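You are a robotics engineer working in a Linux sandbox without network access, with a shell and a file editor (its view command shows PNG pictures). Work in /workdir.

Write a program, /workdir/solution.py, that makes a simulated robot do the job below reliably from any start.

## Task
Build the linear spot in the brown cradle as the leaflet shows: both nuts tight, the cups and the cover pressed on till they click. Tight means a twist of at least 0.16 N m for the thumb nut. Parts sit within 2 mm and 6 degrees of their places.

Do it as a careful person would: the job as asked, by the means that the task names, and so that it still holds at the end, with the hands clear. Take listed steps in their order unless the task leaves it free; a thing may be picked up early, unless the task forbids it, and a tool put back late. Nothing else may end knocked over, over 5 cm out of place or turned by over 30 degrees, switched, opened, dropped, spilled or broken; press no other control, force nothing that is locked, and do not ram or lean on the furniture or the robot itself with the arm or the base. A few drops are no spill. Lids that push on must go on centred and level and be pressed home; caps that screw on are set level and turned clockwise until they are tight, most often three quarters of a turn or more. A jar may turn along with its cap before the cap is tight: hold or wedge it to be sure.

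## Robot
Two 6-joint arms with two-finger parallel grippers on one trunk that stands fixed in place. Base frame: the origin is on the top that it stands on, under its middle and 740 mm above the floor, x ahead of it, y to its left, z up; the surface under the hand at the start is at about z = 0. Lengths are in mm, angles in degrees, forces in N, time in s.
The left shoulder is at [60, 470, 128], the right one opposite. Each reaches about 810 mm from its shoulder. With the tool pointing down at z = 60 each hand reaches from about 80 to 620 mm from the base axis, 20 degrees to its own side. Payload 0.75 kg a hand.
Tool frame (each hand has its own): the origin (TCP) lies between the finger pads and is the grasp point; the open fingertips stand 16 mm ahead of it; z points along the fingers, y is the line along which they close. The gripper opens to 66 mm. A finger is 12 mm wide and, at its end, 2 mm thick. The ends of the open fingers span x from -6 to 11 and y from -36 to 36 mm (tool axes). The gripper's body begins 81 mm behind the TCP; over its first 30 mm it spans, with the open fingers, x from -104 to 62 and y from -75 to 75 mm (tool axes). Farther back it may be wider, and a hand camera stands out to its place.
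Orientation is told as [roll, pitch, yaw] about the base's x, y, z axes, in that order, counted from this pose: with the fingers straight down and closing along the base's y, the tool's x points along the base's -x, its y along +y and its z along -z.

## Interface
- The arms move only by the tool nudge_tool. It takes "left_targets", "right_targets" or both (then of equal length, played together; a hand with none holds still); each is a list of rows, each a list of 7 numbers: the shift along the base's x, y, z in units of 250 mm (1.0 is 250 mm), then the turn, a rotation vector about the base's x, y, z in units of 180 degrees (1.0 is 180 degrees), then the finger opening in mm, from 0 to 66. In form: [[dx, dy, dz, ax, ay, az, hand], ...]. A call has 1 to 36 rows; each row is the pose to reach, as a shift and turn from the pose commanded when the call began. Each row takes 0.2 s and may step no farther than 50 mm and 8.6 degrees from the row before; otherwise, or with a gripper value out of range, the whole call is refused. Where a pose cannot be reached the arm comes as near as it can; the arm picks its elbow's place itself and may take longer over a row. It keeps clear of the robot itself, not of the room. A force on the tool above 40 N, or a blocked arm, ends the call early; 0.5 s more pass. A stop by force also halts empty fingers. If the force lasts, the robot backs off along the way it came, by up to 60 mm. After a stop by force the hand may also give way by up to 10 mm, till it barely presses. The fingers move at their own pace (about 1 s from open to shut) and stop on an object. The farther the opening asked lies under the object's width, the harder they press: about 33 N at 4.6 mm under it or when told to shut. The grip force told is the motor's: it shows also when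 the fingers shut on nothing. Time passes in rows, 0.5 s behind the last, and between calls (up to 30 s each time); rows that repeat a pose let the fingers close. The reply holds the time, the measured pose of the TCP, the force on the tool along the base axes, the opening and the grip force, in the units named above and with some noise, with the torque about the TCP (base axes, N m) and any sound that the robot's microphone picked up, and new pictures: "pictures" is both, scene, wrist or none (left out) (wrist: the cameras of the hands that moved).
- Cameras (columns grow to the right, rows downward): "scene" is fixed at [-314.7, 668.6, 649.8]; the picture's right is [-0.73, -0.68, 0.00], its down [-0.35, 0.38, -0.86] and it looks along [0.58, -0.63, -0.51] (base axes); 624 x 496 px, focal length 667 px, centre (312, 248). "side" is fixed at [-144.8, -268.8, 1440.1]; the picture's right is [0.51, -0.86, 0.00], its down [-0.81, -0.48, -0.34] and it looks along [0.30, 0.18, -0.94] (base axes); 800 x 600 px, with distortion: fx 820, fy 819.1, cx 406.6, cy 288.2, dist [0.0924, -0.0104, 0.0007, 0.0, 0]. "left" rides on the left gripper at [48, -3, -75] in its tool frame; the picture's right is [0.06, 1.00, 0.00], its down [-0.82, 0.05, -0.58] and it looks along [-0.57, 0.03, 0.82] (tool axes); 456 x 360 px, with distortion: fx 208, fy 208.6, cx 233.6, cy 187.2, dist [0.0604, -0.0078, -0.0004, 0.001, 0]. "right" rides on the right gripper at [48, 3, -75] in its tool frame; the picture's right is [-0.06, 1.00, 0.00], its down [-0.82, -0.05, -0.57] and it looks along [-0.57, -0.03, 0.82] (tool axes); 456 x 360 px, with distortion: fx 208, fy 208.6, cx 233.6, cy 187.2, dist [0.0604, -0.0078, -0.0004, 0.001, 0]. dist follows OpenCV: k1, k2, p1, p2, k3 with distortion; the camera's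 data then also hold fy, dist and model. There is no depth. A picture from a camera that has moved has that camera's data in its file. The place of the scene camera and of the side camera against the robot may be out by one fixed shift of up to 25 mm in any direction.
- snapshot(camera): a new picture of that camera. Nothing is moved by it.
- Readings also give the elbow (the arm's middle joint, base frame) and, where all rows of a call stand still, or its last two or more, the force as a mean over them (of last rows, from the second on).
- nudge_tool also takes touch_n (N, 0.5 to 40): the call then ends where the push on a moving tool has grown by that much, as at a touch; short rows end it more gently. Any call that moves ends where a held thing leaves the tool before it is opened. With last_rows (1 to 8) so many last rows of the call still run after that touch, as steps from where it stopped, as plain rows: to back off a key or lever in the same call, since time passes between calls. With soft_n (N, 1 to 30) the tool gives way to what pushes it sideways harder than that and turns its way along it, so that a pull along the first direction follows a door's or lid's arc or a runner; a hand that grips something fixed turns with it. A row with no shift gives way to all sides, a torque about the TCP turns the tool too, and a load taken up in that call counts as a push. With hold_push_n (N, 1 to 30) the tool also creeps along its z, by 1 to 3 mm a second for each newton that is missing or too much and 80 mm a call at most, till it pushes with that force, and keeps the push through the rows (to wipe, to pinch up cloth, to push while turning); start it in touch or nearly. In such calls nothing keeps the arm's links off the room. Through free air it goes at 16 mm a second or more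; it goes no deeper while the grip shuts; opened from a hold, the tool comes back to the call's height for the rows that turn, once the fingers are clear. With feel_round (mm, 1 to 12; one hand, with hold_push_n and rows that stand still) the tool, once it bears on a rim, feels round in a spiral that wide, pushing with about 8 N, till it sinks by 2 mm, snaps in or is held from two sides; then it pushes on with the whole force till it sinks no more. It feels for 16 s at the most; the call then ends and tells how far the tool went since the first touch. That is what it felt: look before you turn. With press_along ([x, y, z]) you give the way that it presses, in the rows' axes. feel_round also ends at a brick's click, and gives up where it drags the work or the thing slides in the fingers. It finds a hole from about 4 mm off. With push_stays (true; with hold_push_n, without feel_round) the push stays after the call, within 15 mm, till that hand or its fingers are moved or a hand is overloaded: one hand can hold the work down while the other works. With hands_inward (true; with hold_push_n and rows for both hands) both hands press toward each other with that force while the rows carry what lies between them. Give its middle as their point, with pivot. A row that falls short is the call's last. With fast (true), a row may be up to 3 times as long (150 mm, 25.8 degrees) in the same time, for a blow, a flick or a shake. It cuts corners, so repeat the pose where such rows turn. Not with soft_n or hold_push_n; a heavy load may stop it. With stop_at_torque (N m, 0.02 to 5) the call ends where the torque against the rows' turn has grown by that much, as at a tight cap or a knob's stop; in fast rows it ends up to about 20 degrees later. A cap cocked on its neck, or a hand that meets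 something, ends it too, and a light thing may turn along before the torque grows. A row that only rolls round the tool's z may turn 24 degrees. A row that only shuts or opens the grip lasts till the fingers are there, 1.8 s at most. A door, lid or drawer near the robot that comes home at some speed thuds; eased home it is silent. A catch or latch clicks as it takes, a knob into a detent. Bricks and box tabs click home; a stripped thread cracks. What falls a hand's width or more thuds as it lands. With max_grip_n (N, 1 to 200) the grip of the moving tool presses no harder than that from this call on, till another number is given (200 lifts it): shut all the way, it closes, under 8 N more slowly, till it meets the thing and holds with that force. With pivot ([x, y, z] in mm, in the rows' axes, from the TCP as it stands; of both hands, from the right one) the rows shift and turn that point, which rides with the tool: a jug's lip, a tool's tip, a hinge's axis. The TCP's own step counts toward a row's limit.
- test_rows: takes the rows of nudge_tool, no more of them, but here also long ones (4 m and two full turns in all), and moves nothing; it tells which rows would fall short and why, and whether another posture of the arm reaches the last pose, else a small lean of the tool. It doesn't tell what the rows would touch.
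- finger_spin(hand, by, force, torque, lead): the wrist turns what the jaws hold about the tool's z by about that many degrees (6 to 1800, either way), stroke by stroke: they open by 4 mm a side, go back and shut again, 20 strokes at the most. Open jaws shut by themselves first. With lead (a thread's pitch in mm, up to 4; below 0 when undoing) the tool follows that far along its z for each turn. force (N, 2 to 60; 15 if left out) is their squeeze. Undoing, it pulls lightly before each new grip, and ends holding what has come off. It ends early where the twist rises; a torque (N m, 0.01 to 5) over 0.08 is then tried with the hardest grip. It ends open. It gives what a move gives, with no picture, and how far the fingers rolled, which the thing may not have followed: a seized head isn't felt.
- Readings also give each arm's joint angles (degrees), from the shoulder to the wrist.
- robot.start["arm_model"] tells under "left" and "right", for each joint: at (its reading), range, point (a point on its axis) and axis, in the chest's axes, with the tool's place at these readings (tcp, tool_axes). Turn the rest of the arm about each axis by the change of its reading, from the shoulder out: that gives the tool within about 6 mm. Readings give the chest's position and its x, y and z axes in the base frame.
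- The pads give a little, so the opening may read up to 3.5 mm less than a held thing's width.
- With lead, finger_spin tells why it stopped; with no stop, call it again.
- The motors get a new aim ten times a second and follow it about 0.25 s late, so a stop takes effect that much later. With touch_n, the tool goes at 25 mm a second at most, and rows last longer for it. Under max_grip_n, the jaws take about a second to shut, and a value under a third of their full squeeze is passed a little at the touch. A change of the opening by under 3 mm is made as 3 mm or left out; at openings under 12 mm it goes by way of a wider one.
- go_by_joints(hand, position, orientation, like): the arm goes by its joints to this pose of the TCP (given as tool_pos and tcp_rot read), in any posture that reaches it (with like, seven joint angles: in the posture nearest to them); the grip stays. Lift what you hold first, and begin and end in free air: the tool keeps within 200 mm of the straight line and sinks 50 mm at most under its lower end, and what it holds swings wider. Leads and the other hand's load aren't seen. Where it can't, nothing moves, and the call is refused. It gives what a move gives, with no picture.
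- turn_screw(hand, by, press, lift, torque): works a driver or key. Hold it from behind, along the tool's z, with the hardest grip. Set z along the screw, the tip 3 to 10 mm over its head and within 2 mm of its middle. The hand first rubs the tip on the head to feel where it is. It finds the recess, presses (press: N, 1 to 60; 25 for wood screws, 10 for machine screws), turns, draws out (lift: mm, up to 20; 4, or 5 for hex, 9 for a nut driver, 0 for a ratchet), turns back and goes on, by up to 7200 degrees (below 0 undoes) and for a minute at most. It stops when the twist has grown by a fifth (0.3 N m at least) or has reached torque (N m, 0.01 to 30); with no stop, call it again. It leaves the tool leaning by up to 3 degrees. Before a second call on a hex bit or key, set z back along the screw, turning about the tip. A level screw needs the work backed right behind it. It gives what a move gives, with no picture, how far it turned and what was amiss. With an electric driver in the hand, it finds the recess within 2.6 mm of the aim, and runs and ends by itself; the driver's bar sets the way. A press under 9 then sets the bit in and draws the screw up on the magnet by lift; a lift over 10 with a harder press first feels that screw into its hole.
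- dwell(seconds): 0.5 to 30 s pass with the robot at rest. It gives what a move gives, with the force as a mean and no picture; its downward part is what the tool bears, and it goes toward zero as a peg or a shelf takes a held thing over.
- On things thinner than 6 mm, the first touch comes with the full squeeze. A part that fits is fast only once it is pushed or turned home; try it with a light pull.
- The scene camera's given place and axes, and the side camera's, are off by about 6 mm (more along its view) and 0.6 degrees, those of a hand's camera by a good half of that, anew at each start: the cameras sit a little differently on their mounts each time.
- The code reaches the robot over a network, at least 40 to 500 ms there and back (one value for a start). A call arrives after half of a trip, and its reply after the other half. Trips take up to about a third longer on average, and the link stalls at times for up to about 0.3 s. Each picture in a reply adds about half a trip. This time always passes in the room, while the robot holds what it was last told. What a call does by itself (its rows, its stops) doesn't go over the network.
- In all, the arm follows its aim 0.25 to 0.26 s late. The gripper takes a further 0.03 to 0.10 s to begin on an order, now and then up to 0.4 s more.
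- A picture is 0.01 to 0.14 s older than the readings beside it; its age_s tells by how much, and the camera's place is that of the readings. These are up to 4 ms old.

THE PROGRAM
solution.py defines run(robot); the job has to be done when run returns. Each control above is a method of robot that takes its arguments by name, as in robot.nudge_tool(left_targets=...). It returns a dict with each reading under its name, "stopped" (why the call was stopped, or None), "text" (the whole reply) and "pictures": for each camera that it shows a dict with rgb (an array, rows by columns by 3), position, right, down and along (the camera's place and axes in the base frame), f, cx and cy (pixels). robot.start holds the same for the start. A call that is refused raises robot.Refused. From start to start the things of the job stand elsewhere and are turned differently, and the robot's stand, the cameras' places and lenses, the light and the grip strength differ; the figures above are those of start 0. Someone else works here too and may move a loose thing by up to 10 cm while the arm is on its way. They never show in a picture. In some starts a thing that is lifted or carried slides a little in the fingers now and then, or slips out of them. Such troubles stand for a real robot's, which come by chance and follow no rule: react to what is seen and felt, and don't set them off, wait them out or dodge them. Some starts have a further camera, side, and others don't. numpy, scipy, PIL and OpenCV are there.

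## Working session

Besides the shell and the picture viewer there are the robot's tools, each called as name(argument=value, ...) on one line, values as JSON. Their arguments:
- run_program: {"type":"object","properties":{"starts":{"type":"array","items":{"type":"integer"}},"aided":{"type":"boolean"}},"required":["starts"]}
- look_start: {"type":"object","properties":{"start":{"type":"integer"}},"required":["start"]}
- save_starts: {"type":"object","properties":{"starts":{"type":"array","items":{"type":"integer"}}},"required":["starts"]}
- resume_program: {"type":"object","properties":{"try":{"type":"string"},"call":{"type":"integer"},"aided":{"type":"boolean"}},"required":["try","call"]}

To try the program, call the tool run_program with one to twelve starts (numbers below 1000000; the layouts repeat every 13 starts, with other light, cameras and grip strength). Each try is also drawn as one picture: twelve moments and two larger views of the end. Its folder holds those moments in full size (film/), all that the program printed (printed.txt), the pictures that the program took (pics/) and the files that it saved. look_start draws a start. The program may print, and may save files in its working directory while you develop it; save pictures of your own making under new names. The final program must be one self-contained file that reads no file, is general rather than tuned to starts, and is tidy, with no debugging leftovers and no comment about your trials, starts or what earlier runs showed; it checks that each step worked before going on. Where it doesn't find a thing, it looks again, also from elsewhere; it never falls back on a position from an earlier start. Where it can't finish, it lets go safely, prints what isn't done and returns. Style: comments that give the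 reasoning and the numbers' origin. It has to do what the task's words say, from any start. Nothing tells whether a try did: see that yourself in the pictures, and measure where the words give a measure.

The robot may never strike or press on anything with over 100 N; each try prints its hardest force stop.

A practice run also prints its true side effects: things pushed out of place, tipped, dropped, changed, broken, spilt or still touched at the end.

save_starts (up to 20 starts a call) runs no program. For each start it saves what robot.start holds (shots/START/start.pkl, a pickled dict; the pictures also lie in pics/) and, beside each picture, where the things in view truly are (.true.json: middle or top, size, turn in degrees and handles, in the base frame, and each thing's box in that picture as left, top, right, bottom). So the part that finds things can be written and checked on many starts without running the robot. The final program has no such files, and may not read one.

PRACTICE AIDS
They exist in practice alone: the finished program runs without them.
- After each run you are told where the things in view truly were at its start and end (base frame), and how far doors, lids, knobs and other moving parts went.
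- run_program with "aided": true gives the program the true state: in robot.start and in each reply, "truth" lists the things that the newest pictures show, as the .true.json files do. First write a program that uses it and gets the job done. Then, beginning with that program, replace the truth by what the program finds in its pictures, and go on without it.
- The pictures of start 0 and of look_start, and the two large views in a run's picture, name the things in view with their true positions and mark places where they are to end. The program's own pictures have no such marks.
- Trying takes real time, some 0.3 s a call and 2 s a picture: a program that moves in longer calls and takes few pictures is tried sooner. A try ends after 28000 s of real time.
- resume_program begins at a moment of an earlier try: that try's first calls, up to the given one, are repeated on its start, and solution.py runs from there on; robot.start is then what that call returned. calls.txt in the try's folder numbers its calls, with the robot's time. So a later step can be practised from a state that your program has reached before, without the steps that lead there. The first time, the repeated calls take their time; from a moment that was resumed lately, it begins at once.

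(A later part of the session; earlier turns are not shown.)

run_program(starts=[27,28,29,30,31,32,33,34,35,36,37,38])

```text
start 27: the program ran to its end; ended at 678 s after 285 calls; force stops 0; side effects: none; picture: runs/040_start27/film.png
truly, at the start (base frame, mm): heat sink middle [288.0, 321.0, 27.0], turned -94.0 degrees; copper bar middle [361.0, 331.0, 16.0], turned -90.0 degrees; led strip middle [425.0, 351.0, 15.0], turned -84.0 degrees; lens carrier middle [607.0, 379.0, 4.0], turned -32.0 degrees; spring clip middle [425.0, -201.0, 8.0], turned -13.0 degrees; spring clip middle [320.0, -368.0, 8.0], turned 84.0 degrees; cell lens middle [233.0, 182.0, 8.0], turned 94.0 degrees; cell lens middle [507.0, -7.0, 8.0], turned -1.0 degrees; cell lens middle [146.0, 149.0, 8.0], turned -138.0 degrees; cell lens middle [283.0, -288.0, 8.0], turned 68.0 degrees; cell lens middle [214.0, -199.0, 8.0], turned -176.0 degrees; thumb nut middle [434.0, 199.0, 7.0], turned 26.0 degrees; thumb nut middle [526.0, 261.0, 7.0], turned -23.0 degrees; glare cup middle [180.0, -369.0, 10.0], turned -158.0 degrees; glare cup middle [284.0, -12.0, 10.0], turned 89.0 degrees; glare cup middle [272.0, -171.0, 10.0], turned -103.0 degrees
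truly, at the end (base frame, mm): heat sink middle [380.0, 40.0, 37.0], turned -90.0 degrees; copper bar middle [380.0, 40.0, 42.0], turned -90.0 degrees; led strip middle [380.0, 40.0, 45.0], turned -90.0 degrees; lens carrier middle [607.0, 379.0, 4.0], turned -32.0 degrees; spring clip middle [425.0, -201.0, 8.0], turned -13.0 degrees; spring clip middle [320.0, -368.0, 8.0], turned 84.0 degrees; cell lens middle [233.0, 182.0, 8.0], turned 94.0 degrees; cell lens middle [507.0, -7.0, 8.0], turned -1.0 degrees; cell lens middle [146.0, 149.0, 8.0], turned -138.0 degrees; cell lens middle [283.0, -288.0, 8.0], turned 68.0 degrees; cell lens middle [214.0, -199.0, 8.0], turned -176.0 degrees; thumb nut middle [434.0, 199.0, 7.0], turned 26.0 degrees; thumb nut middle [526.0, 261.0, 7.0], turned -23.0 degrees; glare cup middle [180.0, -369.0, 10.0], turned -158.0 degrees; glare cup middle [284.0, -12.0, 10.0], turned 89.0 degrees; glare cup middle [272.0, -171.0, 10.0], turned -103.0 degrees
built 3 troubles {'strip': 1, 'carrier': 4} t 678 real 854

start 28: the program ran to its end; ended at 650 s after 276 calls; force stops 0; side effects: none; picture: runs/040_start28/film.png
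truly, at the start (base frame, mm): heat sink middle [194.0, 326.0, 27.0], turned 81.0 degrees; copper bar middle [355.0, 270.0, 16.0], turned -86.0 degrees; led strip middle [529.0, 175.0, 1.0], turned -92.0 degrees; lens carrier middle [258.0, 0.0, 4.0], turned -65.0 degrees; spring clip middle [378.0, -573.0, 8.0], turned -58.0 degrees; spring clip middle [634.0, -286.0, 8.0], turned -109.0 degrees; cell lens middle [239.0, -336.0, 8.0], turned 153.0 degrees; cell lens middle [192.0, -363.0, 8.0], turned 123.0 degrees; cell lens middle [384.0, -417.0, 8.0], turned 13.0 degrees; thumb nut middle [109.0, 21.0, 7.0], turned -9.0 degrees; thumb nut middle [362.0, -231.0, 7.0], turned -157.0 degrees; glare cup middle [321.0, -492.0, 10.0], turned 60.0 degrees; glare cup middle [224.0, -151.0, 10.0], turned -17.0 degrees; glare cup middle [349.0, -315.0, 10.0], turned 75.0 degrees; glare cup middle [244.0, -384.0, 10.0], turned 9.0 degrees; glare cup middle [490.0, -506.0, 10.0], turned -15.0 degrees
truly, at the end (base frame, mm): heat sink middle [380.0, -60.0, 37.0], turned 90.0 degrees; copper bar middle [381.0, -61.0, 42.0], turned -90.0 degrees; led strip middle [492.0, 174.0, 1.0], turned -89.0 degrees; lens carrier middle [258.0, 0.0, 4.0], turned -65.0 degrees; spring clip middle [378.0, -573.0, 8.0], turned -58.0 degrees; spring clip middle [634.0, -286.0, 8.0], turned -109.0 degrees; cell lens middle [239.0, -336.0, 8.0], turned 153.0 degrees; cell lens middle [468.0, -93.0, 8.0], turned 17.0 degrees; cell lens middle [480.0, 18.0, 8.0], turned 24.0 degrees; cell lens middle [384.0, -417.0, 8.0], turned 13.0 degrees; thumb nut middle [109.0, 21.0, 7.0], turned -9.0 degrees; thumb nut middle [362.0, -231.0, 7.0], turned -157.0 degrees; glare cup middle [321.0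, -492.0, 10.0], turned 60.0 degrees; glare cup middle [224.0, -151.0, 10.0], turned -17.0 degrees; glare cup middle [349.0, -315.0, 10.0], turned 75.0 degrees; glare cup middle [244.0, -384.0, 10.0], turned 9.0 degrees
built 2 troubles {'strip': 4} t 650 real 733

start 29: the program ran to its end; ended at 3189 s after 1221 calls; force stops 0; side effects: none; picture: runs/040_start29/film.png
truly, at the start (base frame, mm): heat sink middle [218.0, 367.0, 27.0], turned -95.0 degrees; copper bar middle [357.0, 332.0, 16.0], turned -86.0 degrees; led strip middle [412.0, 345.0, 15.0], turned -90.0 degrees; lens carrier middle [462.0, 312.0, 4.0], turned 90.0 degrees; spring clip middle [429.0, -149.0, 8.0], turned 57.0 degrees; spring clip middle [189.0, -88.0, 8.0], turned -75.0 degrees; cell lens middle [344.0, -167.0, 8.0], turned 20.0 degrees; cell lens middle [287.0, 178.0, 8.0], turned -98.0 degrees; cell lens middle [364.0, -313.0, 8.0], turned 115.0 degrees; cell lens middle [440.0, -15.0, 8.0], turned 75.0 degrees; cell lens middle [383.0, -507.0, 8.0], turned 85.0 degrees; thumb nut middle [250.0, -2.0, 7.0], turned -138.0 degrees; thumb nut middle [135.0, 50.0, 7.0], turned -103.0 degrees; glare cup middle [209.0, -345.0, 10.0], turned 40.0 degrees; glare cup middle [288.0, -431.0, 10.0], turned 121.0 degrees; glare cup middle [443.0, -427.0, 10.0], turned 26.0 degrees
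truly, at the end (base frame, mm): heat sink middle [380.0, 40.0, 37.0], turned -90.0 degrees; copper bar middle [381.0, 40.0, 42.0], turned -90.0 degrees; led strip middle [380.0, 41.0, 45.0], turned -90.0 degrees; lens carrier middle [381.0, 39.0, 50.0], turned 90.0 degrees; spring clip middle [380.0, -101.0, 33.0], turned -90.0 degrees; spring clip middle [381.0, 181.0, 33.0], turned 90.0 degrees; cell lens middle [381.0, 71.0, 55.0], turned 66.0 degrees; cell lens middle [381.0, 104.0, 55.0], turned 118.0 degrees; cell lens middle [381.0, 8.0, 55.0], turned 126.0 degrees; cell lens middle [381.0, 40.0, 55.0], turned 130.0 degrees; thumb nut middle [380.0, -58.0, 61.0], turned -160.0 degrees; thumb nut middle [380.0, 138.0, 61.0], turned -150.0 degrees; glare cup middle [381.0, -25.0, 64.0], turned 6.0 degrees; glare cup middle [381.0, 7.0, 64.0], turned 139.0 degrees; glare cup middle [381.0, 71.0, 64.0], turned 80.0 degrees; glare cup middle [381.0, 39.0, 64.0], turned -104.0 degrees
built 19 troubles {} t 3189 real 3442

start 30: the program ran to its end; ended at 2129 s after 767 calls; force stops 0; side effects: ls lens5 is still touched; picture: runs/040_start30/film.png
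truly, at the start (base frame, mm): heat sink middle [226.0, 335.0, 27.0], turned -105.0 degrees; copper bar middle [321.0, 235.0, 16.0], turned -90.0 degrees; led strip middle [401.0, 264.0, 15.0], turned -91.0 degrees; lens carrier middle [500.0, 313.0, 4.0], turned -102.0 degrees; spring clip middle [253.0, -377.0, 8.0], turned -1.0 degrees; spring clip middle [464.0, -104.0, 8.0], turned 70.0 degrees; cell lens middle [302.0, -10.0, 8.0], turned 168.0 degrees; cell lens middle [198.0, -172.0, 8.0], turned 90.0 degrees; cell lens middle [437.0, -248.0, 8.0], turned 100.0 degrees; cell lens middle [63.0, -138.0, 8.0], turned 113.0 degrees; cell lens middle [232.0, -558.0, 8.0], turned -134.0 degrees; thumb nut middle [421.0, 97.0, 7.0], turned -96.0 degrees; thumb nut middle [173.0, 66.0, 7.0], turned 63.0 degrees; glare cup middle [248.0, -15.0, 10.0], turned 3.0 degrees; glare cup middle [308.0, -152.0, 10.0], turned 172.0 degrees; glare cup middle [324.0, -280.0, 10.0], turned -151.0 degrees
truly, at the end (base frame, mm): heat sink middle [380.0, -60.0, 37.0], turned -90.0 degrees; copper bar middle [381.0, -60.0, 42.0], turned -90.0 degrees; led strip middle [381.0, -60.0, 45.0], turned -90.0 degrees; lens carrier middle [381.0, -59.0, 50.0], turned -90.0 degrees; spring clip middle [253.0, -377.0, 8.0], turned -1.0 degrees; spring clip middle [464.0, -104.0, 8.0], turned 70.0 degrees; cell lens middle [198.0, -172.0, 8.0], turned 90.0 degrees; cell lens middle [381.0, -124.0, 55.0], turned 105.0 degrees; cell lens middle [381.0, -91.0, 55.0], turned 70.0 degrees; cell lens middle [380.0, -119.0, 89.0], turned 166.0 degrees; thumb nut middle [381.0, 38.0, 61.0], turned -51.0 degrees; thumb nut middle [380.0, -158.0, 61.0], turned 49.0 degrees; glare cup middle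 [178.0, -4.0, 10.0], turned 12.0 degrees; glare cup middle [308.0, -152.0, 10.0], turned 172.0 degrees; glare cup middle [324.0, -280.0, 10.0], turned -151.0 degrees; glare cup middle [462.0, -448.0, 10.0], turned -99.0 degrees
built 6 troubles {'lens': 4} t 2129 real 2438

start 31: the program ran to its end; ended at 2110 s after 926 calls; force stops 0; side effects: none; picture: runs/040_start31/film.png
truly, at the start (base frame, mm): heat sink middle [162.0, 276.0, 27.0], turned 46.0 degrees; copper bar middle [326.0, 271.0, 16.0], turned -100.0 degrees; led strip middle [412.0, 245.0, 15.0], turned -90.0 degrees; lens carrier middle [517.0, 329.0, 4.0], turned 54.0 degrees; spring clip middle [308.0, -382.0, 8.0], turned 87.0 degrees; spring clip middle [455.0, -307.0, 8.0], turned 124.0 degrees; cell lens middle [434.0, -202.0, 8.0], turned 164.0 degrees; cell lens middle [435.0, 85.0, 8.0], turned 49.0 degrees; cell lens middle [507.0, -40.0, 8.0], turned -160.0 degrees; cell lens middle [324.0, -452.0, 8.0], turned 79.0 degrees; cell lens middle [392.0, -304.0, 8.0], turned -52.0 degrees; thumb nut middle [314.0, -196.0, 7.0], turned -1.0 degrees; thumb nut middle [449.0, -79.0, 7.0], turned -86.0 degrees; glare cup middle [280.0, -145.0, 10.0], turned -150.0 degrees; glare cup middle [516.0, -110.0, 10.0], turned 127.0 degrees; glare cup middle [197.0, -412.0, 10.0], turned -90.0 degrees
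truly, at the end (base frame, mm): heat sink middle [380.0, -60.0, 37.0], turned 90.0 degrees; copper bar middle [380.0, -61.0, 42.0], turned -90.0 degrees; led strip middle [380.0, -60.0, 45.0], turned -90.0 degrees; lens carrier middle [380.0, -60.0, 50.0], turned -90.0 degrees; spring clip middle [308.0, -382.0, 8.0], turned 87.0 degrees; spring clip middle [455.0, -307.0, 8.0], turned 124.0 degrees; cell lens middle [380.0, -60.0, 55.0], turned 138.0 degrees; cell lens middle [381.0, 4.0, 55.0], turned -166.0 degrees; cell lens middle [381.0, -116.0, 64.0], turned 1.0 degrees; cell lens middle [380.0, -92.0, 55.0], turned -106.0 degrees; thumb nut middle [380.0, -158.0, 61.0], turned -31.0 degrees; thumb nut middle [380.0, 38.0, 61.0], turned 4.0 degrees; glare cup middle [380.0, -92.0, 64.0], turned -90.0 degrees; glare cup middle [380.0, -28.0, 64.0], turned 179.0 degrees; glare cup middle [197.0, -412.0, 10.0], turned -90.0 degrees; glare cup middle [236.0, -273.0, 10.0], turned 84.0 degrees
built 14 troubles {'cup': 4} t 2110 real 2379

start 32: the program ran to its end; ended at 2106 s after 879 calls; force stops 0; side effects: ls lens5 is still touched; picture: runs/040_start32/film.png
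truly, at the start (base frame, mm): heat sink middle [185.0, 286.0, 27.0], turned 28.0 degrees; copper bar middle [362.0, 266.0, 16.0], turned -90.0 degrees; led strip middle [412.0, 245.0, 15.0], turned -90.0 degrees; lens carrier middle [563.0, 217.0, 4.0], turned 175.0 degrees; spring clip middle [335.0, -291.0, 8.0], turned -10.0 degrees; spring clip middle [458.0, 30.0, 8.0], turned -165.0 degrees; cell lens middle [485.0, -32.0, 8.0], turned 126.0 degrees; cell lens middle [508.0, -328.0, 8.0], turned -47.0 degrees; cell lens middle [303.0, -48.0, 8.0], turned -82.0 degrees; cell lens middle [420.0, -508.0, 8.0], turned 16.0 degrees; cell lens middle [155.0, -266.0, 8.0], turned 22.0 degrees; thumb nut middle [234.0, -28.0, 7.0], turned -129.0 degrees; thumb nut middle [121.0, 60.0, 7.0], turned -126.0 degrees; glare cup middle [500.0, -91.0, 10.0], turned 76.0 degrees; glare cup middle [444.0, -192.0, 10.0], turned -118.0 degrees; glare cup middle [496.0, -262.0, 10.0], turned 5.0 degrees
truly, at the end (base frame, mm): heat sink middle [380.0, -60.0, 37.0], turned -90.0 degrees; copper bar middle [381.0, -59.0, 42.0], turned -90.0 degrees; led strip middle [381.0, -59.0, 45.0], turned -90.0 degrees; lens carrier middle [381.0, -59.0, 50.0], turned 90.0 degrees; spring clip middle [335.0, -291.0, 8.0], turned -10.0 degrees; spring clip middle [458.0, 30.0, 8.0], turned -165.0 degrees; cell lens middle [485.0, -32.0, 8.0], turned 126.0 degrees; cell lens middle [380.0, -91.0, 55.0], turned -132.0 degrees; cell lens middle [381.0, -58.0, 55.0], turned 74.0 degrees; cell lens middle [380.0, -123.0, 55.0], turned -21.0 degrees; cell lens middle [381.0, -58.0, 77.0], turned 150.0 degrees; thumb nut middle [380.0, -158.0, 61.0], turned -17.0 degrees; thumb nut middle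 [381.0, 38.0, 61.0], turned 159.0 degrees; glare cup middle [500.0, -91.0, 10.0], turned 76.0 degrees; glare cup middle [444.0, -192.0, 10.0], turned -118.0 degrees; glare cup middle [496.0, -262.0, 10.0], turned 5.0 degrees
built 8 troubles {'lens': 4} t 2106 real 2543

start 33: the program ran to its end; ended at 2228 s after 817 calls; force stops 2, the hardest at 55 N; side effects: ls cup4 is still touched; picture: runs/040_start33/film.png
truly, at the start (base frame, mm): heat sink middle [243.0, 317.0, 27.0], turned 79.0 degrees; copper bar middle [335.0, 349.0, 16.0], turned -90.0 degrees; led strip middle [450.0, 363.0, 11.0], turned -76.0 degrees; lens carrier middle [544.0, 417.0, 4.0], turned 92.0 degrees; spring clip middle [211.0, -202.0, 8.0], turned 43.0 degrees; spring clip middle [286.0, -214.0, 8.0], turned -64.0 degrees; cell lens middle [456.0, 213.0, 8.0], turned 145.0 degrees; cell lens middle [279.0, 101.0, 8.0], turned 160.0 degrees; cell lens middle [303.0, -377.0, 8.0], turned 169.0 degrees; thumb nut middle [293.0, -74.0, 7.0], turned 117.0 degrees; thumb nut middle [225.0, -64.0, 7.0], turned -23.0 degrees; glare cup middle [141.0, 25.0, 10.0], turned 139.0 degrees; glare cup middle [500.0, -96.0, 10.0], turned 17.0 degrees; glare cup middle [512.0, 48.0, 10.0], turned -90.0 degrees; glare cup middle [285.0, -130.0, 10.0], turned -41.0 degrees; glare cup middle [365.0, -448.0, 10.0], turned 67.0 degrees
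truly, at the end (base frame, mm): heat sink middle [380.0, 40.0, 37.0], turned 90.0 degrees; copper bar middle [381.0, 40.0, 42.0], turned -90.0 degrees; led strip middle [380.0, 40.0, 45.0], turned -90.0 degrees; lens carrier middle [381.0, 40.0, 50.0], turned 90.0 degrees; spring clip middle [211.0, -202.0, 8.0], turned 43.0 degrees; spring clip middle [286.0, -214.0, 8.0], turned -64.0 degrees; cell lens middle [381.0, 72.0, 55.0], turned -4.0 degrees; cell lens middle [381.0, 40.0, 55.0], turned 137.0 degrees; cell lens middle [380.0, 103.0, 55.0], turned -153.0 degrees; cell lens middle [381.0, -26.0, 58.0], turned 33.0 degrees; cell lens middle [381.0, 8.0, 55.0], turned -158.0 degrees; thumb nut middle [380.0, -58.0, 61.0], turned -136.0 degrees; thumb nut middle [380.0, 138.0, 61.0], turned 50.0 degrees; glare cup middle [381.0, 72.0, 64.0], turned -166.0 degrees; glare cup middle [501.0, -95.0, 10.0], turned 17.0 degrees; glare cup middle [512.0, 48.0, 10.0], turned -90.0 degrees
built 12 troubles {'cup': 4} t 2228 real 2373

start 34: the program ran to its end; ended at 2181 s after 854 calls; force stops 0; side effects: ls lens2 is still touched; picture: runs/040_start34/film.png
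truly, at the start (base frame, mm): heat sink middle [38.0, 233.0, 27.0], turned -46.0 degrees; copper bar middle [251.0, 312.0, 2.0], turned -82.0 degrees; led strip middle [360.0, 333.0, 15.0], turned -108.0 degrees; lens carrier middle [493.0, 248.0, 4.0], turned -105.0 degrees; spring clip middle [491.0, -274.0, 8.0], turned 6.0 degrees; spring clip middle [283.0, -412.0, 8.0], turned -142.0 degrees; cell lens middle [462.0, 98.0, 8.0], turned -86.0 degrees; cell lens middle [273.0, -118.0, 8.0], turned -15.0 degrees; cell lens middle [449.0, -5.0, 8.0], turned -54.0 degrees; cell lens middle [160.0, -43.0, 8.0], turned -147.0 degrees; cell lens middle [388.0, -147.0, 8.0], turned -165.0 degrees; thumb nut middle [223.0, 38.0, 7.0], turned 66.0 degrees; thumb nut middle [297.0, -3.0, 7.0], turned -151.0 degrees; glare cup middle [308.0, 147.0, 10.0], turned 158.0 degrees; glare cup middle [466.0, -117.0, 10.0], turned 166.0 degrees; glare cup middle [117.0, -293.0, 10.0], turned -164.0 degrees
truly, at the end (base frame, mm): heat sink middle [380.0, 40.0, 37.0], turned -90.0 degrees; copper bar middle [380.0, 40.0, 42.0], turned -90.0 degrees; led strip middle [381.0, 40.0, 45.0], turned -90.0 degrees; lens carrier middle [381.0, 40.0, 50.0], turned -90.0 degrees; spring clip middle [491.0, -274.0, 8.0], turned 6.0 degrees; spring clip middle [283.0, -412.0, 8.0], turned -142.0 degrees; cell lens middle [381.0, 105.0, 55.0], turned 111.0 degrees; cell lens middle [379.0, -24.0, 91.0], turned 100.0 degrees; cell lens middle [449.0, -5.0, 8.0], turned -54.0 degrees; cell lens middle [381.0, 73.0, 58.0], turned -111.0 degrees; cell lens middle [381.0, -24.0, 55.0], turned 41.0 degrees; thumb nut middle [381.0, 138.0, 61.0], turned 71.0 degrees; thumb nut middle [380.0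, -58.0, 61.0], turned -118.0 degrees; glare cup middle [308.0, 147.0, 10.0], turned 158.0 degrees; glare cup middle [466.0, -117.0, 10.0], turned 166.0 degrees; glare cup middle [117.0, -293.0, 10.0], turned -164.0 degrees
built 7 troubles {'lens': 4} t 2181 real 2431

start 35: the program ran to its end; ended at 1982 s after 833 calls; force stops 0; side effects: none; picture: runs/040_start35/film.png
truly, at the start (base frame, mm): heat sink middle [224.0, 439.0, 27.0], turned -93.0 degrees; copper bar middle [318.0, 269.0, 16.0], turned -109.0 degrees; led strip middle [412.0, 345.0, 15.0], turned -90.0 degrees; lens carrier middle [505.0, 355.0, 4.0], turned 18.0 degrees; spring clip middle [258.0, -184.0, 8.0], turned -64.0 degrees; spring clip middle [86.0, -21.0, 8.0], turned 75.0 degrees; cell lens middle [434.0, 29.0, 8.0], turned 46.0 degrees; cell lens middle [338.0, -412.0, 8.0], turned -126.0 degrees; cell lens middle [238.0, -352.0, 8.0], turned -138.0 degrees; cell lens middle [336.0, -146.0, 8.0], turned -38.0 degrees; cell lens middle [424.0, -373.0, 8.0], turned -145.0 degrees; thumb nut middle [135.0, 130.0, 7.0], turned 124.0 degrees; thumb nut middle [182.0, 4.0, 7.0], turned 32.0 degrees; glare cup middle [165.0, -233.0, 10.0], turned 37.0 degrees; glare cup middle [212.0, 92.0, 10.0], turned -17.0 degrees; glare cup middle [524.0, -33.0, 10.0], turned -62.0 degrees
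truly, at the end (base frame, mm): heat sink middle [380.0, 40.0, 37.0], turned 90.0 degrees; copper bar middle [381.0, 40.0, 42.0], turned -90.0 degrees; led strip middle [381.0, 40.0, 45.0], turned -90.0 degrees; lens carrier middle [381.0, 40.0, 50.0], turned -90.0 degrees; spring clip middle [258.0, -184.0, 8.0], turned -64.0 degrees; spring clip middle [86.0, -21.0, 8.0], turned 75.0 degrees; cell lens middle [434.0, 29.0, 8.0], turned 46.0 degrees; cell lens middle [338.0, -412.0, 8.0], turned -126.0 degrees; cell lens middle [380.0, -25.0, 55.0], turned 35.0 degrees; cell lens middle [382.0, 8.0, 58.0], turned -163.0 degrees; cell lens middle [384.0, -25.0, 70.0], turned 0.0 degrees; thumb nut middle [380.0, 138.0, 61.0], turned -144.0 degrees; thumb nut middle [380.0, -58.0, 61.0], turned 74.0 degrees; glare cup middle [165.0, -233.0, 10.0], turned 37.0 degrees; glare cup middle [212.0, 92.0, 10.0], turned -17.0 degrees; glare cup middle [524.0, -33.0, 10.0], turned -62.0 degrees
built 7 troubles {'lens': 4} t 1982 real 2359

start 36: the program ran to its end; ended at 1977 s after 837 calls; force stops 0; side effects: none; picture: runs/040_start36/film.png
truly, at the start (base frame, mm): heat sink middle [208.0, 177.0, 27.0], turned -78.0 degrees; copper bar middle [331.0, 357.0, 16.0], turned -80.0 degrees; led strip middle [451.0, 322.0, 11.0], turned -100.0 degrees; lens carrier middle [615.0, 313.0, 4.0], turned -16.0 degrees; spring clip middle [252.0, -395.0, 8.0], turned -10.0 degrees; spring clip middle [249.0, -29.0, 8.0], turned 105.0 degrees; cell lens middle [273.0, -143.0, 8.0], turned 5.0 degrees; cell lens middle [216.0, -264.0, 8.0], turned -65.0 degrees; thumb nut middle [296.0, -68.0, 7.0], turned -9.0 degrees; thumb nut middle [137.0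, 10.0, 7.0], turned -54.0 degrees; glare cup middle [302.0, 52.0, 10.0], turned -47.0 degrees; glare cup middle [410.0, -205.0, 10.0], turned -37.0 degrees; glare cup middle [357.0, -404.0, 10.0], turned 98.0 degrees; glare cup middle [219.0, -119.0, 10.0], turned -9.0 degrees; glare cup middle [191.0, -481.0, 10.0], turned 170.0 degrees; spot cover middle [498.0, -391.0, 19.0], turned 57.0 degrees
truly, at the end (base frame, mm): heat sink middle [380.0, 40.0, 37.0], turned -90.0 degrees; copper bar middle [380.0, 39.0, 42.0], turned -90.0 degrees; led strip middle [380.0, 39.0, 45.0], turned -90.0 degrees; lens carrier middle [380.0, 39.0, 50.0], turned -90.0 degrees; spring clip middle [252.0, -395.0, 8.0], turned -10.0 degrees; spring clip middle [249.0, -29.0, 8.0], turned 105.0 degrees; cell lens middle [461.0, -20.0, 8.0], turned 61.0 degrees; cell lens middle [381.0, -29.0, 70.0], turned 135.0 degrees; cell lens middle [380.0, -26.0, 55.0], turned -165.0 degrees; cell lens middle [380.0, 103.0, 55.0], turned 108.0 degrees; cell lens middle [380.0, 39.0, 55.0], turned -35.0 degrees; thumb nut middle [380.0, -58.0, 61.0], turned -71.0 degrees; thumb nut middle [380.0, 138.0, 61.0], turned -22.0 degrees; glare cup middle [302.0, 52.0, 10.0], turned -47.0 degrees; glare cup middle [410.0, -205.0, 10.0], turned -37.0 degrees; glare cup middle [357.0, -404.0, 10.0], turned 98.0 degrees
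built 7 troubles {'lens': 4} t 1977 real 2230

start 37: the program ran to its end; ended at 1968 s after 757 calls; force stops 0; side effects: ls lens5 is still touched; picture: runs/040_start37/film.png
truly, at the start (base frame, mm): heat sink middle [248.0, 353.0, 27.0], turned -89.0 degrees; copper bar middle [306.0, 279.0, 16.0], turned -87.0 degrees; led strip middle [363.0, 306.0, 15.0], turned -89.0 degrees; lens carrier middle [469.0, 347.0, 4.0], turned -70.0 degrees; spring clip middle [228.0, -171.0, 8.0], turned 73.0 degrees; spring clip middle [202.0, -378.0, 8.0], turned 130.0 degrees; cell lens middle [309.0, -306.0, 8.0], turned 13.0 degrees; cell lens middle [155.0, -25.0, 8.0], turned -129.0 degrees; cell lens middle [429.0, -41.0, 8.0], turned 122.0 degrees; cell lens middle [170.0, -313.0, 8.0], turned -175.0 degrees; cell lens middle [248.0, -42.0, 8.0], turned 64.0 degrees; thumb nut middle [152.0, 334.0, 7.0], turned 154.0 degrees; thumb nut middle [428.0, 144.0, 7.0], turned 61.0 degrees; glare cup middle [401.0, 61.0, 10.0], turned 179.0 degrees; glare cup middle [161.0, -102.0, 10.0], turned 178.0 degrees; glare cup middle [273.0, -251.0, 10.0], turned -12.0 degrees
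truly, at the end (base frame, mm): heat sink middle [330.0, -10.0, 37.0], turned -90.0 degrees; copper bar middle [330.0, -9.0, 42.0], turned -90.0 degrees; led strip middle [331.0, -10.0, 45.0], turned -90.0 degrees; lens carrier middle [331.0, -10.0, 50.0], turned -90.0 degrees; spring clip middle [228.0, -171.0, 8.0], turned 73.0 degrees; spring clip middle [202.0, -378.0, 8.0], turned 130.0 degrees; cell lens middle [330.0, -42.0, 55.0], turned -2.0 degrees; cell lens middle [155.0, -25.0, 8.0], turned -129.0 degrees; cell lens middle [429.0, -41.0, 8.0], turned 122.0 degrees; cell lens middle [170.0, -313.0, 8.0], turned -175.0 degrees; cell lens middle [330.0, -40.0, 110.0], turned 38.0 degrees; thumb nut middle [330.0, -108.0, 61.0], turned 75.0 degrees; thumb nut middle [331.0, 88.0, 61.0], turned 116.0 degrees; glare cup middle [401.0, 61.0, 10.0], turned 179.0 degrees; glare cup middle [161.0, -102.0, 10.0], turned 178.0 degrees; glare cup middle [273.0, -251.0, 10.0], turned -12.0 degrees
built 6 troubles {'lens': 3} t 1968 real 2258

start 38: the program ran to its end; ended at 2118 s after 819 calls; force stops 0; side effects: none; picture: runs/040_start38/film.png
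truly, at the start (base frame, mm): heat sink middle [215.0, 444.0, 27.0], turned 71.0 degrees; copper bar middle [334.0, 358.0, 16.0], turned -95.0 degrees; led strip middle [407.0, 367.0, 15.0], turned -86.0 degrees; lens carrier middle [573.0, 397.0, 4.0], turned 178.0 degrees; spring clip middle [197.0, -359.0, 8.0], turned 12.0 degrees; spring clip middle [279.0, -480.0, 8.0], turned 129.0 degrees; cell lens middle [263.0, -2.0, 8.0], turned -92.0 degrees; thumb nut middle [326.0, -254.0, 7.0], turned 56.0 degrees; thumb nut middle [446.0, 141.0, 7.0], turned 119.0 degrees; glare cup middle [338.0, -310.0, 10.0], turned 16.0 degrees; glare cup middle [447.0, 44.0, 10.0], turned -126.0 degrees; glare cup middle [275.0, -85.0, 10.0], turned 83.0 degrees; glare cup middle [223.0, -216.0, 10.0], turned 118.0 degrees; glare cup middle [567.0, -305.0, 10.0], turned -97.0 degrees; spot cover middle [523.0, -230.0, 19.0], turned -174.0 degrees; linear spot leaflet middle [686.0, 48.0, 133.0], turned -87.0 degrees
truly, at the end (base frame, mm): heat sink middle [380.0, 40.0, 37.0], turned 90.0 degrees; copper bar middle [380.0, 39.0, 42.0], turned -90.0 degrees; led strip middle [381.0, 39.0, 45.0], turned -90.0 degrees; lens carrier middle [380.0, 39.0, 50.0], turned 90.0 degrees; spring clip middle [197.0, -359.0, 8.0], turned 12.0 degrees; spring clip middle [279.0, -480.0, 8.0], turned 129.0 degrees; cell lens middle [380.0, 108.0, 70.0], turned -171.0 degrees; cell lens middle [518.0, 80.0, 8.0], turned -157.0 degrees; cell lens middle [380.0, 103.0, 55.0], turned 37.0 degrees; cell lens middle [381.0, 71.0, 55.0], turned -52.0 degrees; thumb nut middle [379.0, -58.0, 61.0], turned 58.0 degrees; thumb nut middle [380.0, 138.0, 61.0], turned 53.0 degrees; glare cup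 middle [263.0, -290.0, 10.0], turned 12.0 degrees; glare cup middle [447.0, 44.0, 10.0], turned -126.0 degrees; glare cup middle [275.0, -85.0, 10.0], turned 83.0 degrees; glare cup middle [223.0, -216.0, 10.0], turned 118.0 degrees
built 7 troubles {'bar': 1, 'lens': 4} t 2118 real 2325
```

```bash
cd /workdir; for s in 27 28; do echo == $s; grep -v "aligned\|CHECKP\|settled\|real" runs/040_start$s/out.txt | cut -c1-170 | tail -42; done
```

```text
== 27
  lowered to 43.0 277 [ 0.03  0.41  0.16 -1.35  2.28 -0.04] [2.9, -3.2, 2.7]
  seat strip [-0.03 -0.59  0.87  0.53 -0.42 -0.18] 0.88 69
  sink at [   0.04   -0.29 -179.8 ]
TROUBLE 283 neither arm can bring the carrier to its place
TROUBLE 285 neither arm can bring the carrier to its place
TROUBLE 285 neither arm can bring the carrier to its place
Traceback (most recent call last):
  File "solution.py", line 12, in adv
    try:advance(self,kind)
        ~~~~~~~^^^^^^^^^^^
  File "/workdir/runs/040_start27/sol.py", line 1791, in advance
    thing, transfer, direct = self.choose(kind)
                              ~~~~~~~~~~~^^^^^^
  File "/workdir/runs/040_start27/sol.py", line 1782, in choose
    raise Trouble('neither arm can bring the %s to its place' % kind)
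sol.Trouble: neither arm can bring the carrier to its place

Traceback (most recent call last):
  File "solution.py", line 12, in adv
    try:advance(self,kind)
        ~~~~~~~^^^^^^^^^^^
  File "/workdir/runs/040_start27/sol.py", line 1791, in advance
    thing, transfer, direct = self.choose(kind)
                              ~~~~~~~~~~~^^^^^^
  File "/workdir/runs/040_start27/sol.py", line 1782, in choose
    raise Trouble('neither arm can bring the %s to its place' % kind)
sol.Trouble: neither arm can bring the carrier to its place

During handling of the above exception, another exception occurred:

Traceback (most recent call last):
  File "solution.py", line 24, in drive
    if job.goals(kind):job.finish(kind)
                       ~~~~~~~~~~^^^^^^
  File "/workdir/runs/040_start27/sol.py", line 1859, in finish
    self.advance(kind)
    ~~~~~~~~~~~~^^^^^^
  File "solution.py", line 15, in adv
    if fails[kind]>limit:print(traceback.format_exc());raise Enough()
                                                       ^^^^^^^^^^^^^^
<run_path>.drive.<locals>.Enough

== 28
TROUBLE 254 the fingers did not close on the strip
  found [(0.95, array([502.99, 171.66,   0.62]))] near [515.24 173.05   0.  ]
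STRIP 262 614 left True 5.8 [502.99 171.66   0.62] [378.72 -62.61  44.  ] tilt 29 9.0
  refit strip [ 0.23  0.03 -0.06 -0.04 -0.31 -0.11] 0.76 42
  refit strip [-0.16 -0.4  -0.13 -0.02 -0.14 -0.14] 0.61 46
  at grasp [-1.64  0.43 -1.39 -0.    0.38  0.19]
Traceback (most recent call last):
  File "solution.py", line 12, in adv
    try:advance(self,kind)
        ~~~~~~~^^^^^^^^^^^
  File "/workdir/runs/040_start28/sol.py", line 1794, in advance
    self.take(thing, transfer)
    ~~~~~~~~~^^^^^^^^^^^^^^^^^
  File "/workdir/runs/040_start28/sol.py", line 1551, in take
    raise Trouble('the fingers did not close on the ' + thing.kind)
sol.Trouble: the fingers did not close on the strip

Traceback (most recent call last):
  File "solution.py", line 12, in adv
    try:advance(self,kind)
        ~~~~~~~^^^^^^^^^^^
  File "/workdir/runs/040_start28/sol.py", line 1794, in advance
    self.take(thing, transfer)
    ~~~~~~~~~^^^^^^^^^^^^^^^^^
  File "/workdir/runs/040_start28/sol.py", line 1551, in take
    raise Trouble('the fingers did not close on the ' + thing.kind)
sol.Trouble: the fingers did not close on the strip

During handling of the above exception, another exception occurred:

Traceback (most recent call last):
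  File "solution.py", line 24, in drive
    if job.goals(kind):job.finish(kind)
                       ~~~~~~~~~~^^^^^^
  File "/workdir/runs/040_start28/sol.py", line 1859, in finish
    self.advance(kind)
    ~~~~~~~~~~~~^^^^^^
  File "solution.py", line 15, in adv
    if fails[kind]>limit:print(traceback.format_exc());raise Enough()
                                                       ^^^^^^^^^^^^^^
<run_path>.drive.<locals>.Enough
```

```bash
cd /workdir; for s in 29 30 31 32 33 34 35 36 37 38; do echo == $s; grep "TROUBLE\|STOP\|REFUSED\|calibration\|^  # \|Error" runs/040_start$s/out.txt | grep -v snap | cut -c1-170; grep stock runs/040_start$s/out.txt | head -1 | awk '{print $NF}'; done
```

```text
== 29
calibration 0.97 [386.04  41.08] 90.02273885558857
STOP 390 nut stopped in row 20 (left hand): the torque grew by the amount asked; the commanded pose is now the measured one
  # 390 {'stopped in row 20 (left hand)': 'the torque grew by the amount asked; the commanded pose is now the measured one'}
STOP 415 nut stopped in row 3 (left hand): the torque grew by the amount asked; the commanded pose is now the measured one
  # 415 {'stopped in row 3 (left hand)': 'the torque grew by the amount asked; the commanded pose is now the measured one'}
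STOP 548 nut stopped in row 27 (right hand): the torque grew by the amount asked; the commanded pose is now the measured one
  # 548 {'stopped in row 27 (right hand)': 'the torque grew by the amount asked; the commanded pose is now the measured one'}
19
== 30
calibration 0.94 [377.59 -60.63] 90.03624695801958
STOP 379 nut stopped in row 14 (right hand): the torque grew by the amount asked; the commanded pose is now the measured one
  # 379 {'stopped in row 14 (right hand)': 'the torque grew by the amount asked; the commanded pose is now the measured one'}
STOP 505 nut stopped in row 18 (left hand): the torque grew by the amount asked; the commanded pose is now the measured one
  # 505 {'stopped in row 18 (left hand)': 'the torque grew by the amount asked; the commanded pose is now the measured one'}
TROUBLE 566 the lens is not seated
TROUBLE 602 the lens is not seated
TROUBLE 681 the lens does not go on
19
== 31
calibration 0.96 [377.47 -59.83] 90.09973698500349
STOP 380 nut stopped in row 27 (right hand): the torque grew by the amount asked; the commanded pose is now the measured one
  # 380 {'stopped in row 27 (right hand)': 'the torque grew by the amount asked; the commanded pose is now the measured one'}
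STOP 402 nut stopped in row 3 (right hand): the torque grew by the amount asked; the commanded pose is now the measured one
  # 402 {'stopped in row 3 (right hand)': 'the torque grew by the amount asked; the commanded pose is now the measured one'}
STOP 545 nut stopped in row 18 (left hand): the torque grew by the amount asked; the commanded pose is now the measured one
  # 545 {'stopped in row 18 (left hand)': 'the torque grew by the amount asked; the commanded pose is now the measured one'}
  # 905 {'right hand out of reach, approached as far as the arm can': "row 2 (row 2: the arm would meet the robot's body; short by 3.0 mm and 0.0 degrees)"}
TROUBLE 905 right hand out of reach, approached as far as the arm can
  # 912 {'right hand out of reach, approached as far as the arm can': "row 2 (row 2: the arm would meet the robot's body; short by 6.0 mm and 0.0 degrees)"}
TROUBLE 912 right hand out of reach, approached as far as the arm can
  # 919 {'right hand out of reach, approached as far as the arm can': "row 2 (row 2: the arm would meet the robot's body; short by 5.0 mm and 0.0 degrees)"}
TROUBLE 919 right hand out of reach, approached as far as the arm can
  # 926 {'right hand out of reach, approached as far as the arm can': "row 2 (row 2: the arm would meet the robot's body; short by 5.0 mm and 0.0 degrees)"}
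18
== 32
calibration 0.95 [379.55 -57.1 ] 90.16010372346463
STOP 387 nut stopped in row 6 (right hand): the torque grew by the amount asked; the commanded pose is now the measured one
  # 387 {'stopped in row 6 (right hand)': 'the torque grew by the amount asked; the commanded pose is now the measured one'}
STOP 540 nut stopped in row 18 (left hand): the torque grew by the amount asked; the commanded pose is now the measured one
  # 540 {'stopped in row 18 (left hand)': 'the torque grew by the amount asked; the commanded pose is now the measured one'}
TROUBLE 662 the lens is not seated
TROUBLE 723 the lens does not go on
TROUBLE 801 the lens does not go on
19
== 33
calibration 0.97 [378.96  38.85] 90.15302870560738
STOP 383 nut stopped in row 6 (right hand): the torque grew by the amount asked; the commanded pose is now the measured one
  # 383 {'stopped in row 6 (right hand)': 'the torque grew by the amount asked; the commanded pose is now the measured one'}
STOP 493 nut stopped in row 21 (left hand): the torque grew by the amount asked; the commanded pose is now the measured one
  # 493 {'stopped in row 21 (left hand)': 'the torque grew by the amount asked; the commanded pose is now the measured one'}
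STOP 798 cup stopped in row 3 (right hand): the force on the tool passed its limit at 40 N (the readings are from after the stop); the commanded pose is now the measured 
  # 798 {'stops so far': '1, the hardest at 40 N', 'stopped in row 3 (right hand)': 'the force on the tool passed its limit at 40 N (the readings are from after the stop)
TROUBLE 798 stopped in row 3 (right hand): the force on the tool passed its limit at 40 N (the readings are from after the stop); the commanded pose is now the measured o
  # 799 {'stops so far': '1, the hardest at 40 N'}
  # 800 {'stops so far': '1, the hardest at 40 N'}
  # 801 {'stops so far': '1, the hardest at 40 N'}
  # 802 {'stops so far': '1, the hardest at 40 N'}
  # 803 {'stops so far': '1, the hardest at 40 N'}
TROUBLE 803 the cup is not seated
  # 804 {'stops so far': '1, the hardest at 40 N'}
  # 805 {'stops so far': '1, the hardest at 40 N'}
  # 806 {'stops so far': '1, the hardest at 40 N'}
  # 807 {'stops so far': '1, the hardest at 40 N'}
  # 808 {'stops so far': '1, the hardest at 40 N'}
  # 809 {'stops so far': '1, the hardest at 40 N'}
  # 810 {'stops so far': '1, the hardest at 40 N'}
  # 811 {'stops so far': '1, the hardest at 40 N'}
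TROUBLE 811 the fingers did not close on the cup
  # 812 {'stops so far': '1, the hardest at 40 N'}
  # 813 {'stops so far': '1, the hardest at 40 N'}
  # 814 {'stops so far': '1, the hardest at 40 N'}
  # 815 {'stops so far': '1, the hardest at 40 N'}
  # 816 {'stops so far': '1, the hardest at 40 N'}
STOP 817 cup stopped in row 4 (right hand): the force on the tool passed its limit at 55 N (the readings are from after the stop); the commanded pose is now the measured 
  # 817 {'stops so far': '2, the hardest at 55 N', 'stopped in row 4 (right hand)': 'the force on the tool passed its limit at 55 N (the readings are from after the stop)
19
== 34
calibration 0.97 [381.6   45.55] 90.67288324683125
STOP 375 nut stopped in row 26 (left hand): the torque grew by the amount asked; the commanded pose is now the measured one
  # 375 {'stopped in row 26 (left hand)': 'the torque grew by the amount asked; the commanded pose is now the measured one'}
STOP 559 nut stopped in row 17 (right hand): the torque grew by the amount asked; the commanded pose is now the measured one
  # 559 {'stopped in row 17 (right hand)': 'the torque grew by the amount asked; the commanded pose is now the measured one'}
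TROUBLE 616 the lens is not seated
TROUBLE 689 the lens is not seated
TROUBLE 760 the lens does not go on
19
== 35
calibration 0.93 [380.6  43.3] 90.26349561387401
STOP 373 nut stopped in row 20 (left hand): the torque grew by the amount asked; the commanded pose is now the measured one
  # 373 {'stopped in row 20 (left hand)': 'the torque grew by the amount asked; the commanded pose is now the measured one'}
STOP 524 nut stopped in row 15 (right hand): the torque grew by the amount asked; the commanded pose is now the measured one
  # 524 {'stopped in row 15 (right hand)': 'the torque grew by the amount asked; the commanded pose is now the measured one'}
TROUBLE 588 the lens is not seated
TROUBLE 660 the lens does not go on
TROUBLE 751 the lens does not go on
19
== 36
calibration 0.93 [379.07  39.1 ] 90.041156165533
STOP 378 nut stopped in row 19 (left hand): the torque grew by the amount asked; the commanded pose is now the measured one
  # 378 {'stopped in row 19 (left hand)': 'the torque grew by the amount asked; the commanded pose is now the measured one'}
STOP 546 nut stopped in row 28 (right hand): the torque grew by the amount asked; the commanded pose is now the measured one
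  # 546 {'stopped in row 28 (right hand)': 'the torque grew by the amount asked; the commanded pose is now the measured one'}
TROUBLE 609 the lens is not seated
TROUBLE 682 the lens does not go on
TROUBLE 798 the lens is not seated
19
== 37
calibration 0.95 [327.34  -7.76] 90.46277994548112
STOP 407 nut stopped in row 19 (left hand): the torque grew by the amount asked; the commanded pose is now the measured one
  # 407 {'stopped in row 19 (left hand)': 'the torque grew by the amount asked; the commanded pose is now the measured one'}
STOP 564 nut stopped in row 28 (right hand): the torque grew by the amount asked; the commanded pose is now the measured one
  # 564 {'stopped in row 28 (right hand)': 'the torque grew by the amount asked; the commanded pose is now the measured one'}
TROUBLE 622 the lens is not seated
TROUBLE 680 the lens does not go on
TROUBLE 756 the lens does not go on
19
== 38
calibration 0.93 [385.15  45.79] 90.61777929912309
STOP 164 bar stopped in row 7 (left hand): the held thing left the tool; the commanded pose is now the measured one
  # 164 {'stopped in row 7 (left hand)': 'the held thing left the tool; the commanded pose is now the measured one'}
TROUBLE 164 stopped in row 7 (left hand): the held thing left the tool; the commanded pose is now the measured one
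STOP 411 nut stopped in row 20 (left hand): the torque grew by the amount asked; the commanded pose is now the measured one
  # 411 {'stopped in row 20 (left hand)': 'the torque grew by the amount asked; the commanded pose is now the measured one'}
STOP 541 nut stopped in row 18 (right hand): the torque grew by the amount asked; the commanded pose is now the measured one
  # 541 {'stopped in row 18 (right hand)': 'the torque grew by the amount asked; the commanded pose is now the measured one'}
TROUBLE 601 the lens is not seated
TROUBLE 671 the lens has slipped
TROUBLE 758 the lens does not go on
19
```

```bash
cd /workdir; for s in 30 32 34 35 36 37 38; do echo == $s; awk '/^LENS/{p=1} p' runs/040_start$s/out.txt | grep -v "aligned\|CHECKP\|real" | awk '/TROUBLE/{print; exit} 1' | tail -13 | cut -c1-150; done
```

```text
== 30
  refit lens [-0.04 -0.25  0.15  0.01 -0.16  0.  ] 0.94 36
  refit lens [ 0.08  0.22  0.11 -0.02 -0.09 -0.  ] 0.92 38
  at grasp [ 0.15 -0.31  1.81  0.86  0.56  0.16]
  in hand [ 0.08 -0.26  0.16 -0.12 -0.11  0.  ] 0.91 24 19.3
  in hand [-0.02 -0.04  0.21  0.07 -0.55  0.  ] 0.96 24 19.3
  in hand [-0.02 -0.05  0.1   0.04 -0.23  0.  ] 0.94 24 19.3
  measured [ 0.01 -0.41  0.03  0.07 -0.01  0.  ] 0.66 off [-0.92  0.32  3.85  0.04  0.06  0.19]
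  settled 548 [ 0.57 -0.53 -0.11]
  measured [ 0.12 -0.03  0.04  0.01  0.08  0.  ] 0.75 off [-0.78  0.8   4.27  0.18  0.1   0.08]
  settled 556 [-0.09  0.05 -0.13]
  lowered to 48.6 561 [-0.05 -0.42 -5.2  -0.93  0.25  0.06] [-0.9, -0.7, -0.5]
  seat lens [ 0.66  1.16  4.33 -0.3   0.1  -0.  ] 0.25 35
TROUBLE 566 the lens is not seated
== 32
  refit lens [-0.15 -0.07  0.06  0.04 -0.09 -0.01] 0.97 36
  refit lens [-0.14 -0.03  0.03  0.04 -0.05 -0.  ] 1.0 38
  at grasp [ 0.27 -2.57  2.07  1.59  0.35 -0.13]
  in hand [ 0.18 -2.3   0.15  0.26 -0.06 -0.  ] 1.0 23 19.6
  in hand [ 0.01 -0.01  0.06  0.12 -0.18 -0.  ] 1.0 23 19.6
  in hand [ 0.09  0.16  0.24  0.26 -0.54  0.  ] 0.86 24 19.6
  measured [ 0.33 -0.24  0.14  0.04 -0.2   0.  ] 0.85 off [-0.82  0.01  7.54  0.2  -0.08  0.21]
  settled 652 [ 0.15 -0.57  0.06]
  measured [-0.27  0.15 -0.1  -0.03 -0.05 -0.  ] 0.83 off [-0.01 -1.17  6.75 -0.24 -0.3  -0.06]
  settled 653 [-0.02 -0.31  0.06]
  lowered to 48.6 657 [-0.    0.21 -4.69  0.95 -0.25 -0.01] [2.2, 2.3, 1.3]
  seat lens [-0.85  0.42  7.84  0.2  -0.59  0.  ] 0.38 36
TROUBLE 662 the lens is not seated
== 34
  refit lens [ 0.21 -0.2   0.16  0.02 -0.12 -0.  ] 0.92 38
  at grasp [ 0.32 -0.03  1.09  0.19  0.17  0.05]
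  in hand [-0.5  -1.36  0.07  0.09 -0.31 -0.  ] 0.96 24 19.4
  in hand [-0.01 -0.01  0.24 -0.02 -0.4  -0.  ] 1.0 23 19.4
  in hand [-0.04 -0.09  0.13 -0.13 -0.12 -0.  ] 0.92 24 19.4
  measured [ 0.4  -1.1   0.34  0.18 -0.05  0.  ] 0.38 off [-0.63 -0.15  5.86  0.14 -0.07 -0.22]
  in hand [ 5.11  0.52 -8.64 -0.3  -3.87  0.02] 0.84 25 19.4
  settled 605 [-0.36  0.75  0.19]
  measured [-0.04 -0.01  0.03 -0.01 -0.03 -0.  ] 0.9 off [ 0.83  1.5   7.21  0.13 -0.91 -0.21]
  settled 607 [ 0.27 -0.01  0.05]
  lowered to 48.6 611 [-0.47 -2.27 -5.23 -1.68 -0.07 -0.04] [-0.9, 1.3, -0.5]
  seat lens [-0.18 -0.64 -0.08  0.12 -0.02 -0.  ] 0.36 21
TROUBLE 616 the lens is not seated
== 35
  refit lens [ 0.53 -0.97  0.17  0.02 -0.13  0.  ] 1.0 25
  refit lens [ 0.16  0.26  0.14  0.02 -0.09 -0.  ] 0.97 37
  at grasp [-0.37 -0.12  0.24  0.24  0.86 -0.06]
  in hand [-0.18  0.02  0.1   0.11 -0.15  0.  ] 0.96 23 19.2
  in hand [-0.01  0.02  0.08  0.1  -0.13  0.  ] 0.96 23 19.2
  in hand [ 0.02  0.    0.22  0.06 -0.11  0.  ] 0.86 22 19.2
  measured [-0.12 -0.07  0.2   0.02 -0.07  0.  ] 0.7 off [-0.74  0.2   3.53  0.   -0.07 -0.24]
  settled 571 [-0.49  0.68  0.26]
  measured [-0.05 -0.05  0.01  0.01 -0.01  0.  ] 0.77 off [-0.65  0.26  3.44 -0.   -0.12 -0.24]
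  settled 578 [-0.13  0.35  0.07]
  lowered to 48.6 583 [ 0.23 -0.1  -4.66  0.84 -0.77  0.24] [-1.1, -0.7, 0.0]
  seat lens [ 0.11 -0.21  8.11  0.03 -0.39  0.  ] 0.46 27
TROUBLE 588 the lens is not seated
== 36
  refit lens [-0.01  0.13  0.11  0.01 -0.06  0.  ] 0.86 29
  at grasp [-0.03  0.11  0.07  0.25  0.29 -0.01]
  in hand [ 0.    0.78  0.2  -0.13 -0.09 -0.  ] 0.86 21 19.2
  in hand [-0.06 -0.13  0.23  0.02 -0.29 -0.  ] 0.9 21 19.2
  in hand [-0.05  0.15  0.43 -0.09  0.04  0.  ] 0.81 21 19.2
  measured [-0.46  0.11  0.18 -0.09 -0.09 -0.  ] 0.56 off [ 0.19  0.71  4.95 -0.02 -0.08 -0.13]
  settled 593 [ 0.25  0.11 -0.18]
  measured [ 0.11  0.01  0.05 -0.    0.02 -0.  ] 0.53 off [-0.1  -0.58  5.91 -0.28  0.01  0.16]
  in hand [  6.52  -0.41  -5.93   0.22 -15.5   -0.03] 0.68 15 19.2
  settled 600 [ 0.2  -0.09 -0.03]
  lowered to 48.6 604 [ 0.29  0.07 -4.34  0.76 -0.34  0.07] [1.7, 2.6, 0.5]
  seat lens [ 2.54  0.54 -0.14 -0.13  0.65 -0.  ] 0.4 12
TROUBLE 609 the lens is not seated
== 37
  refit lens [-0.07 -0.16  0.15  0.02 -0.15 -0.01] 0.95 38
  refit lens [-0.02 -0.    0.07  0.01 -0.01 -0.  ] 0.95 39
  at grasp [ 0.49 -0.11 -0.04  0.32  0.72 -0.06]
  in hand [ 0.03 -0.7   0.13  0.04 -0.08  0.  ] 0.96 24 19.4
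  in hand [-0.05 -0.03  0.1   0.09 -0.17  0.  ] 0.96 24 19.4
  in hand [-0.07 -0.02  0.07  0.07  0.22 -0.  ] 0.96 24 19.4
  measured [ 0.27  0.33  0.03 -0.04  0.1  -0.  ] 0.96 off [ 0.16 -0.37  5.95 -0.15  0.18  0.16]
  settled 611 [-0.01  0.11 -0.02]
  measured [-0.26  0.02 -0.1  -0.01 -0.04 -0.  ] 0.94 off [0.07 0.77 6.34 0.16 0.19 0.  ]
  settled 612 [ 0.23  0.02 -0.02]
  lowered to 48.6 617 [-0.85 -0.87 -5.25 -1.2   0.48  0.08] [-1.7, -1.1, -0.6]
  seat lens [ 0.61 -0.68  4.11  0.11  0.07  0.  ] 0.47 38
TROUBLE 622 the lens is not seated
== 38
  refit lens [-0.19  0.18  0.07 -0.01 -0.06 -0.01] 0.76 37
  refit lens [ 0.05 -0.07  0.09 -0.   -0.04 -0.  ] 0.76 38
  at grasp [ 0.08 -0.31  0.77 -0.21  0.44 -0.12]
  in hand [-0.3   0.37  0.01  0.13 -0.12 -0.  ] 0.87 23 19.4
  in hand [-0.08 -0.07  0.24  0.15 -0.58 -0.  ] 0.96 23 19.4
  in hand [ 0.91 -0.17 -7.93 -0.14 -3.95 -0.01] 0.88 26 19.4
  measured [-0.72 -0.1   0.07 -0.01 -0.05 -0.  ] 0.74 off [ 1.37 -0.67  5.4  -0.01  0.12 -0.24]
  settled 589 [-0.5  -0.17  0.  ]
  measured [-0.12 -0.15 -0.03  0.03 -0.03  0.  ] 0.95 off [-0.25  1.01  5.79  0.51  0.39 -0.02]
  settled 591 [-0.24 -0.3  -0.11]
  lowered to 48.6 596 [-0.73 -1.46 -6.66 -1.06  0.7   0.02] [-0.4, -0.6, -0.4]
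  seat lens [ 0.12 -0.28  4.02  0.03  0.1   0.  ] 0.32 27
TROUBLE 601 the lens is not seated
```

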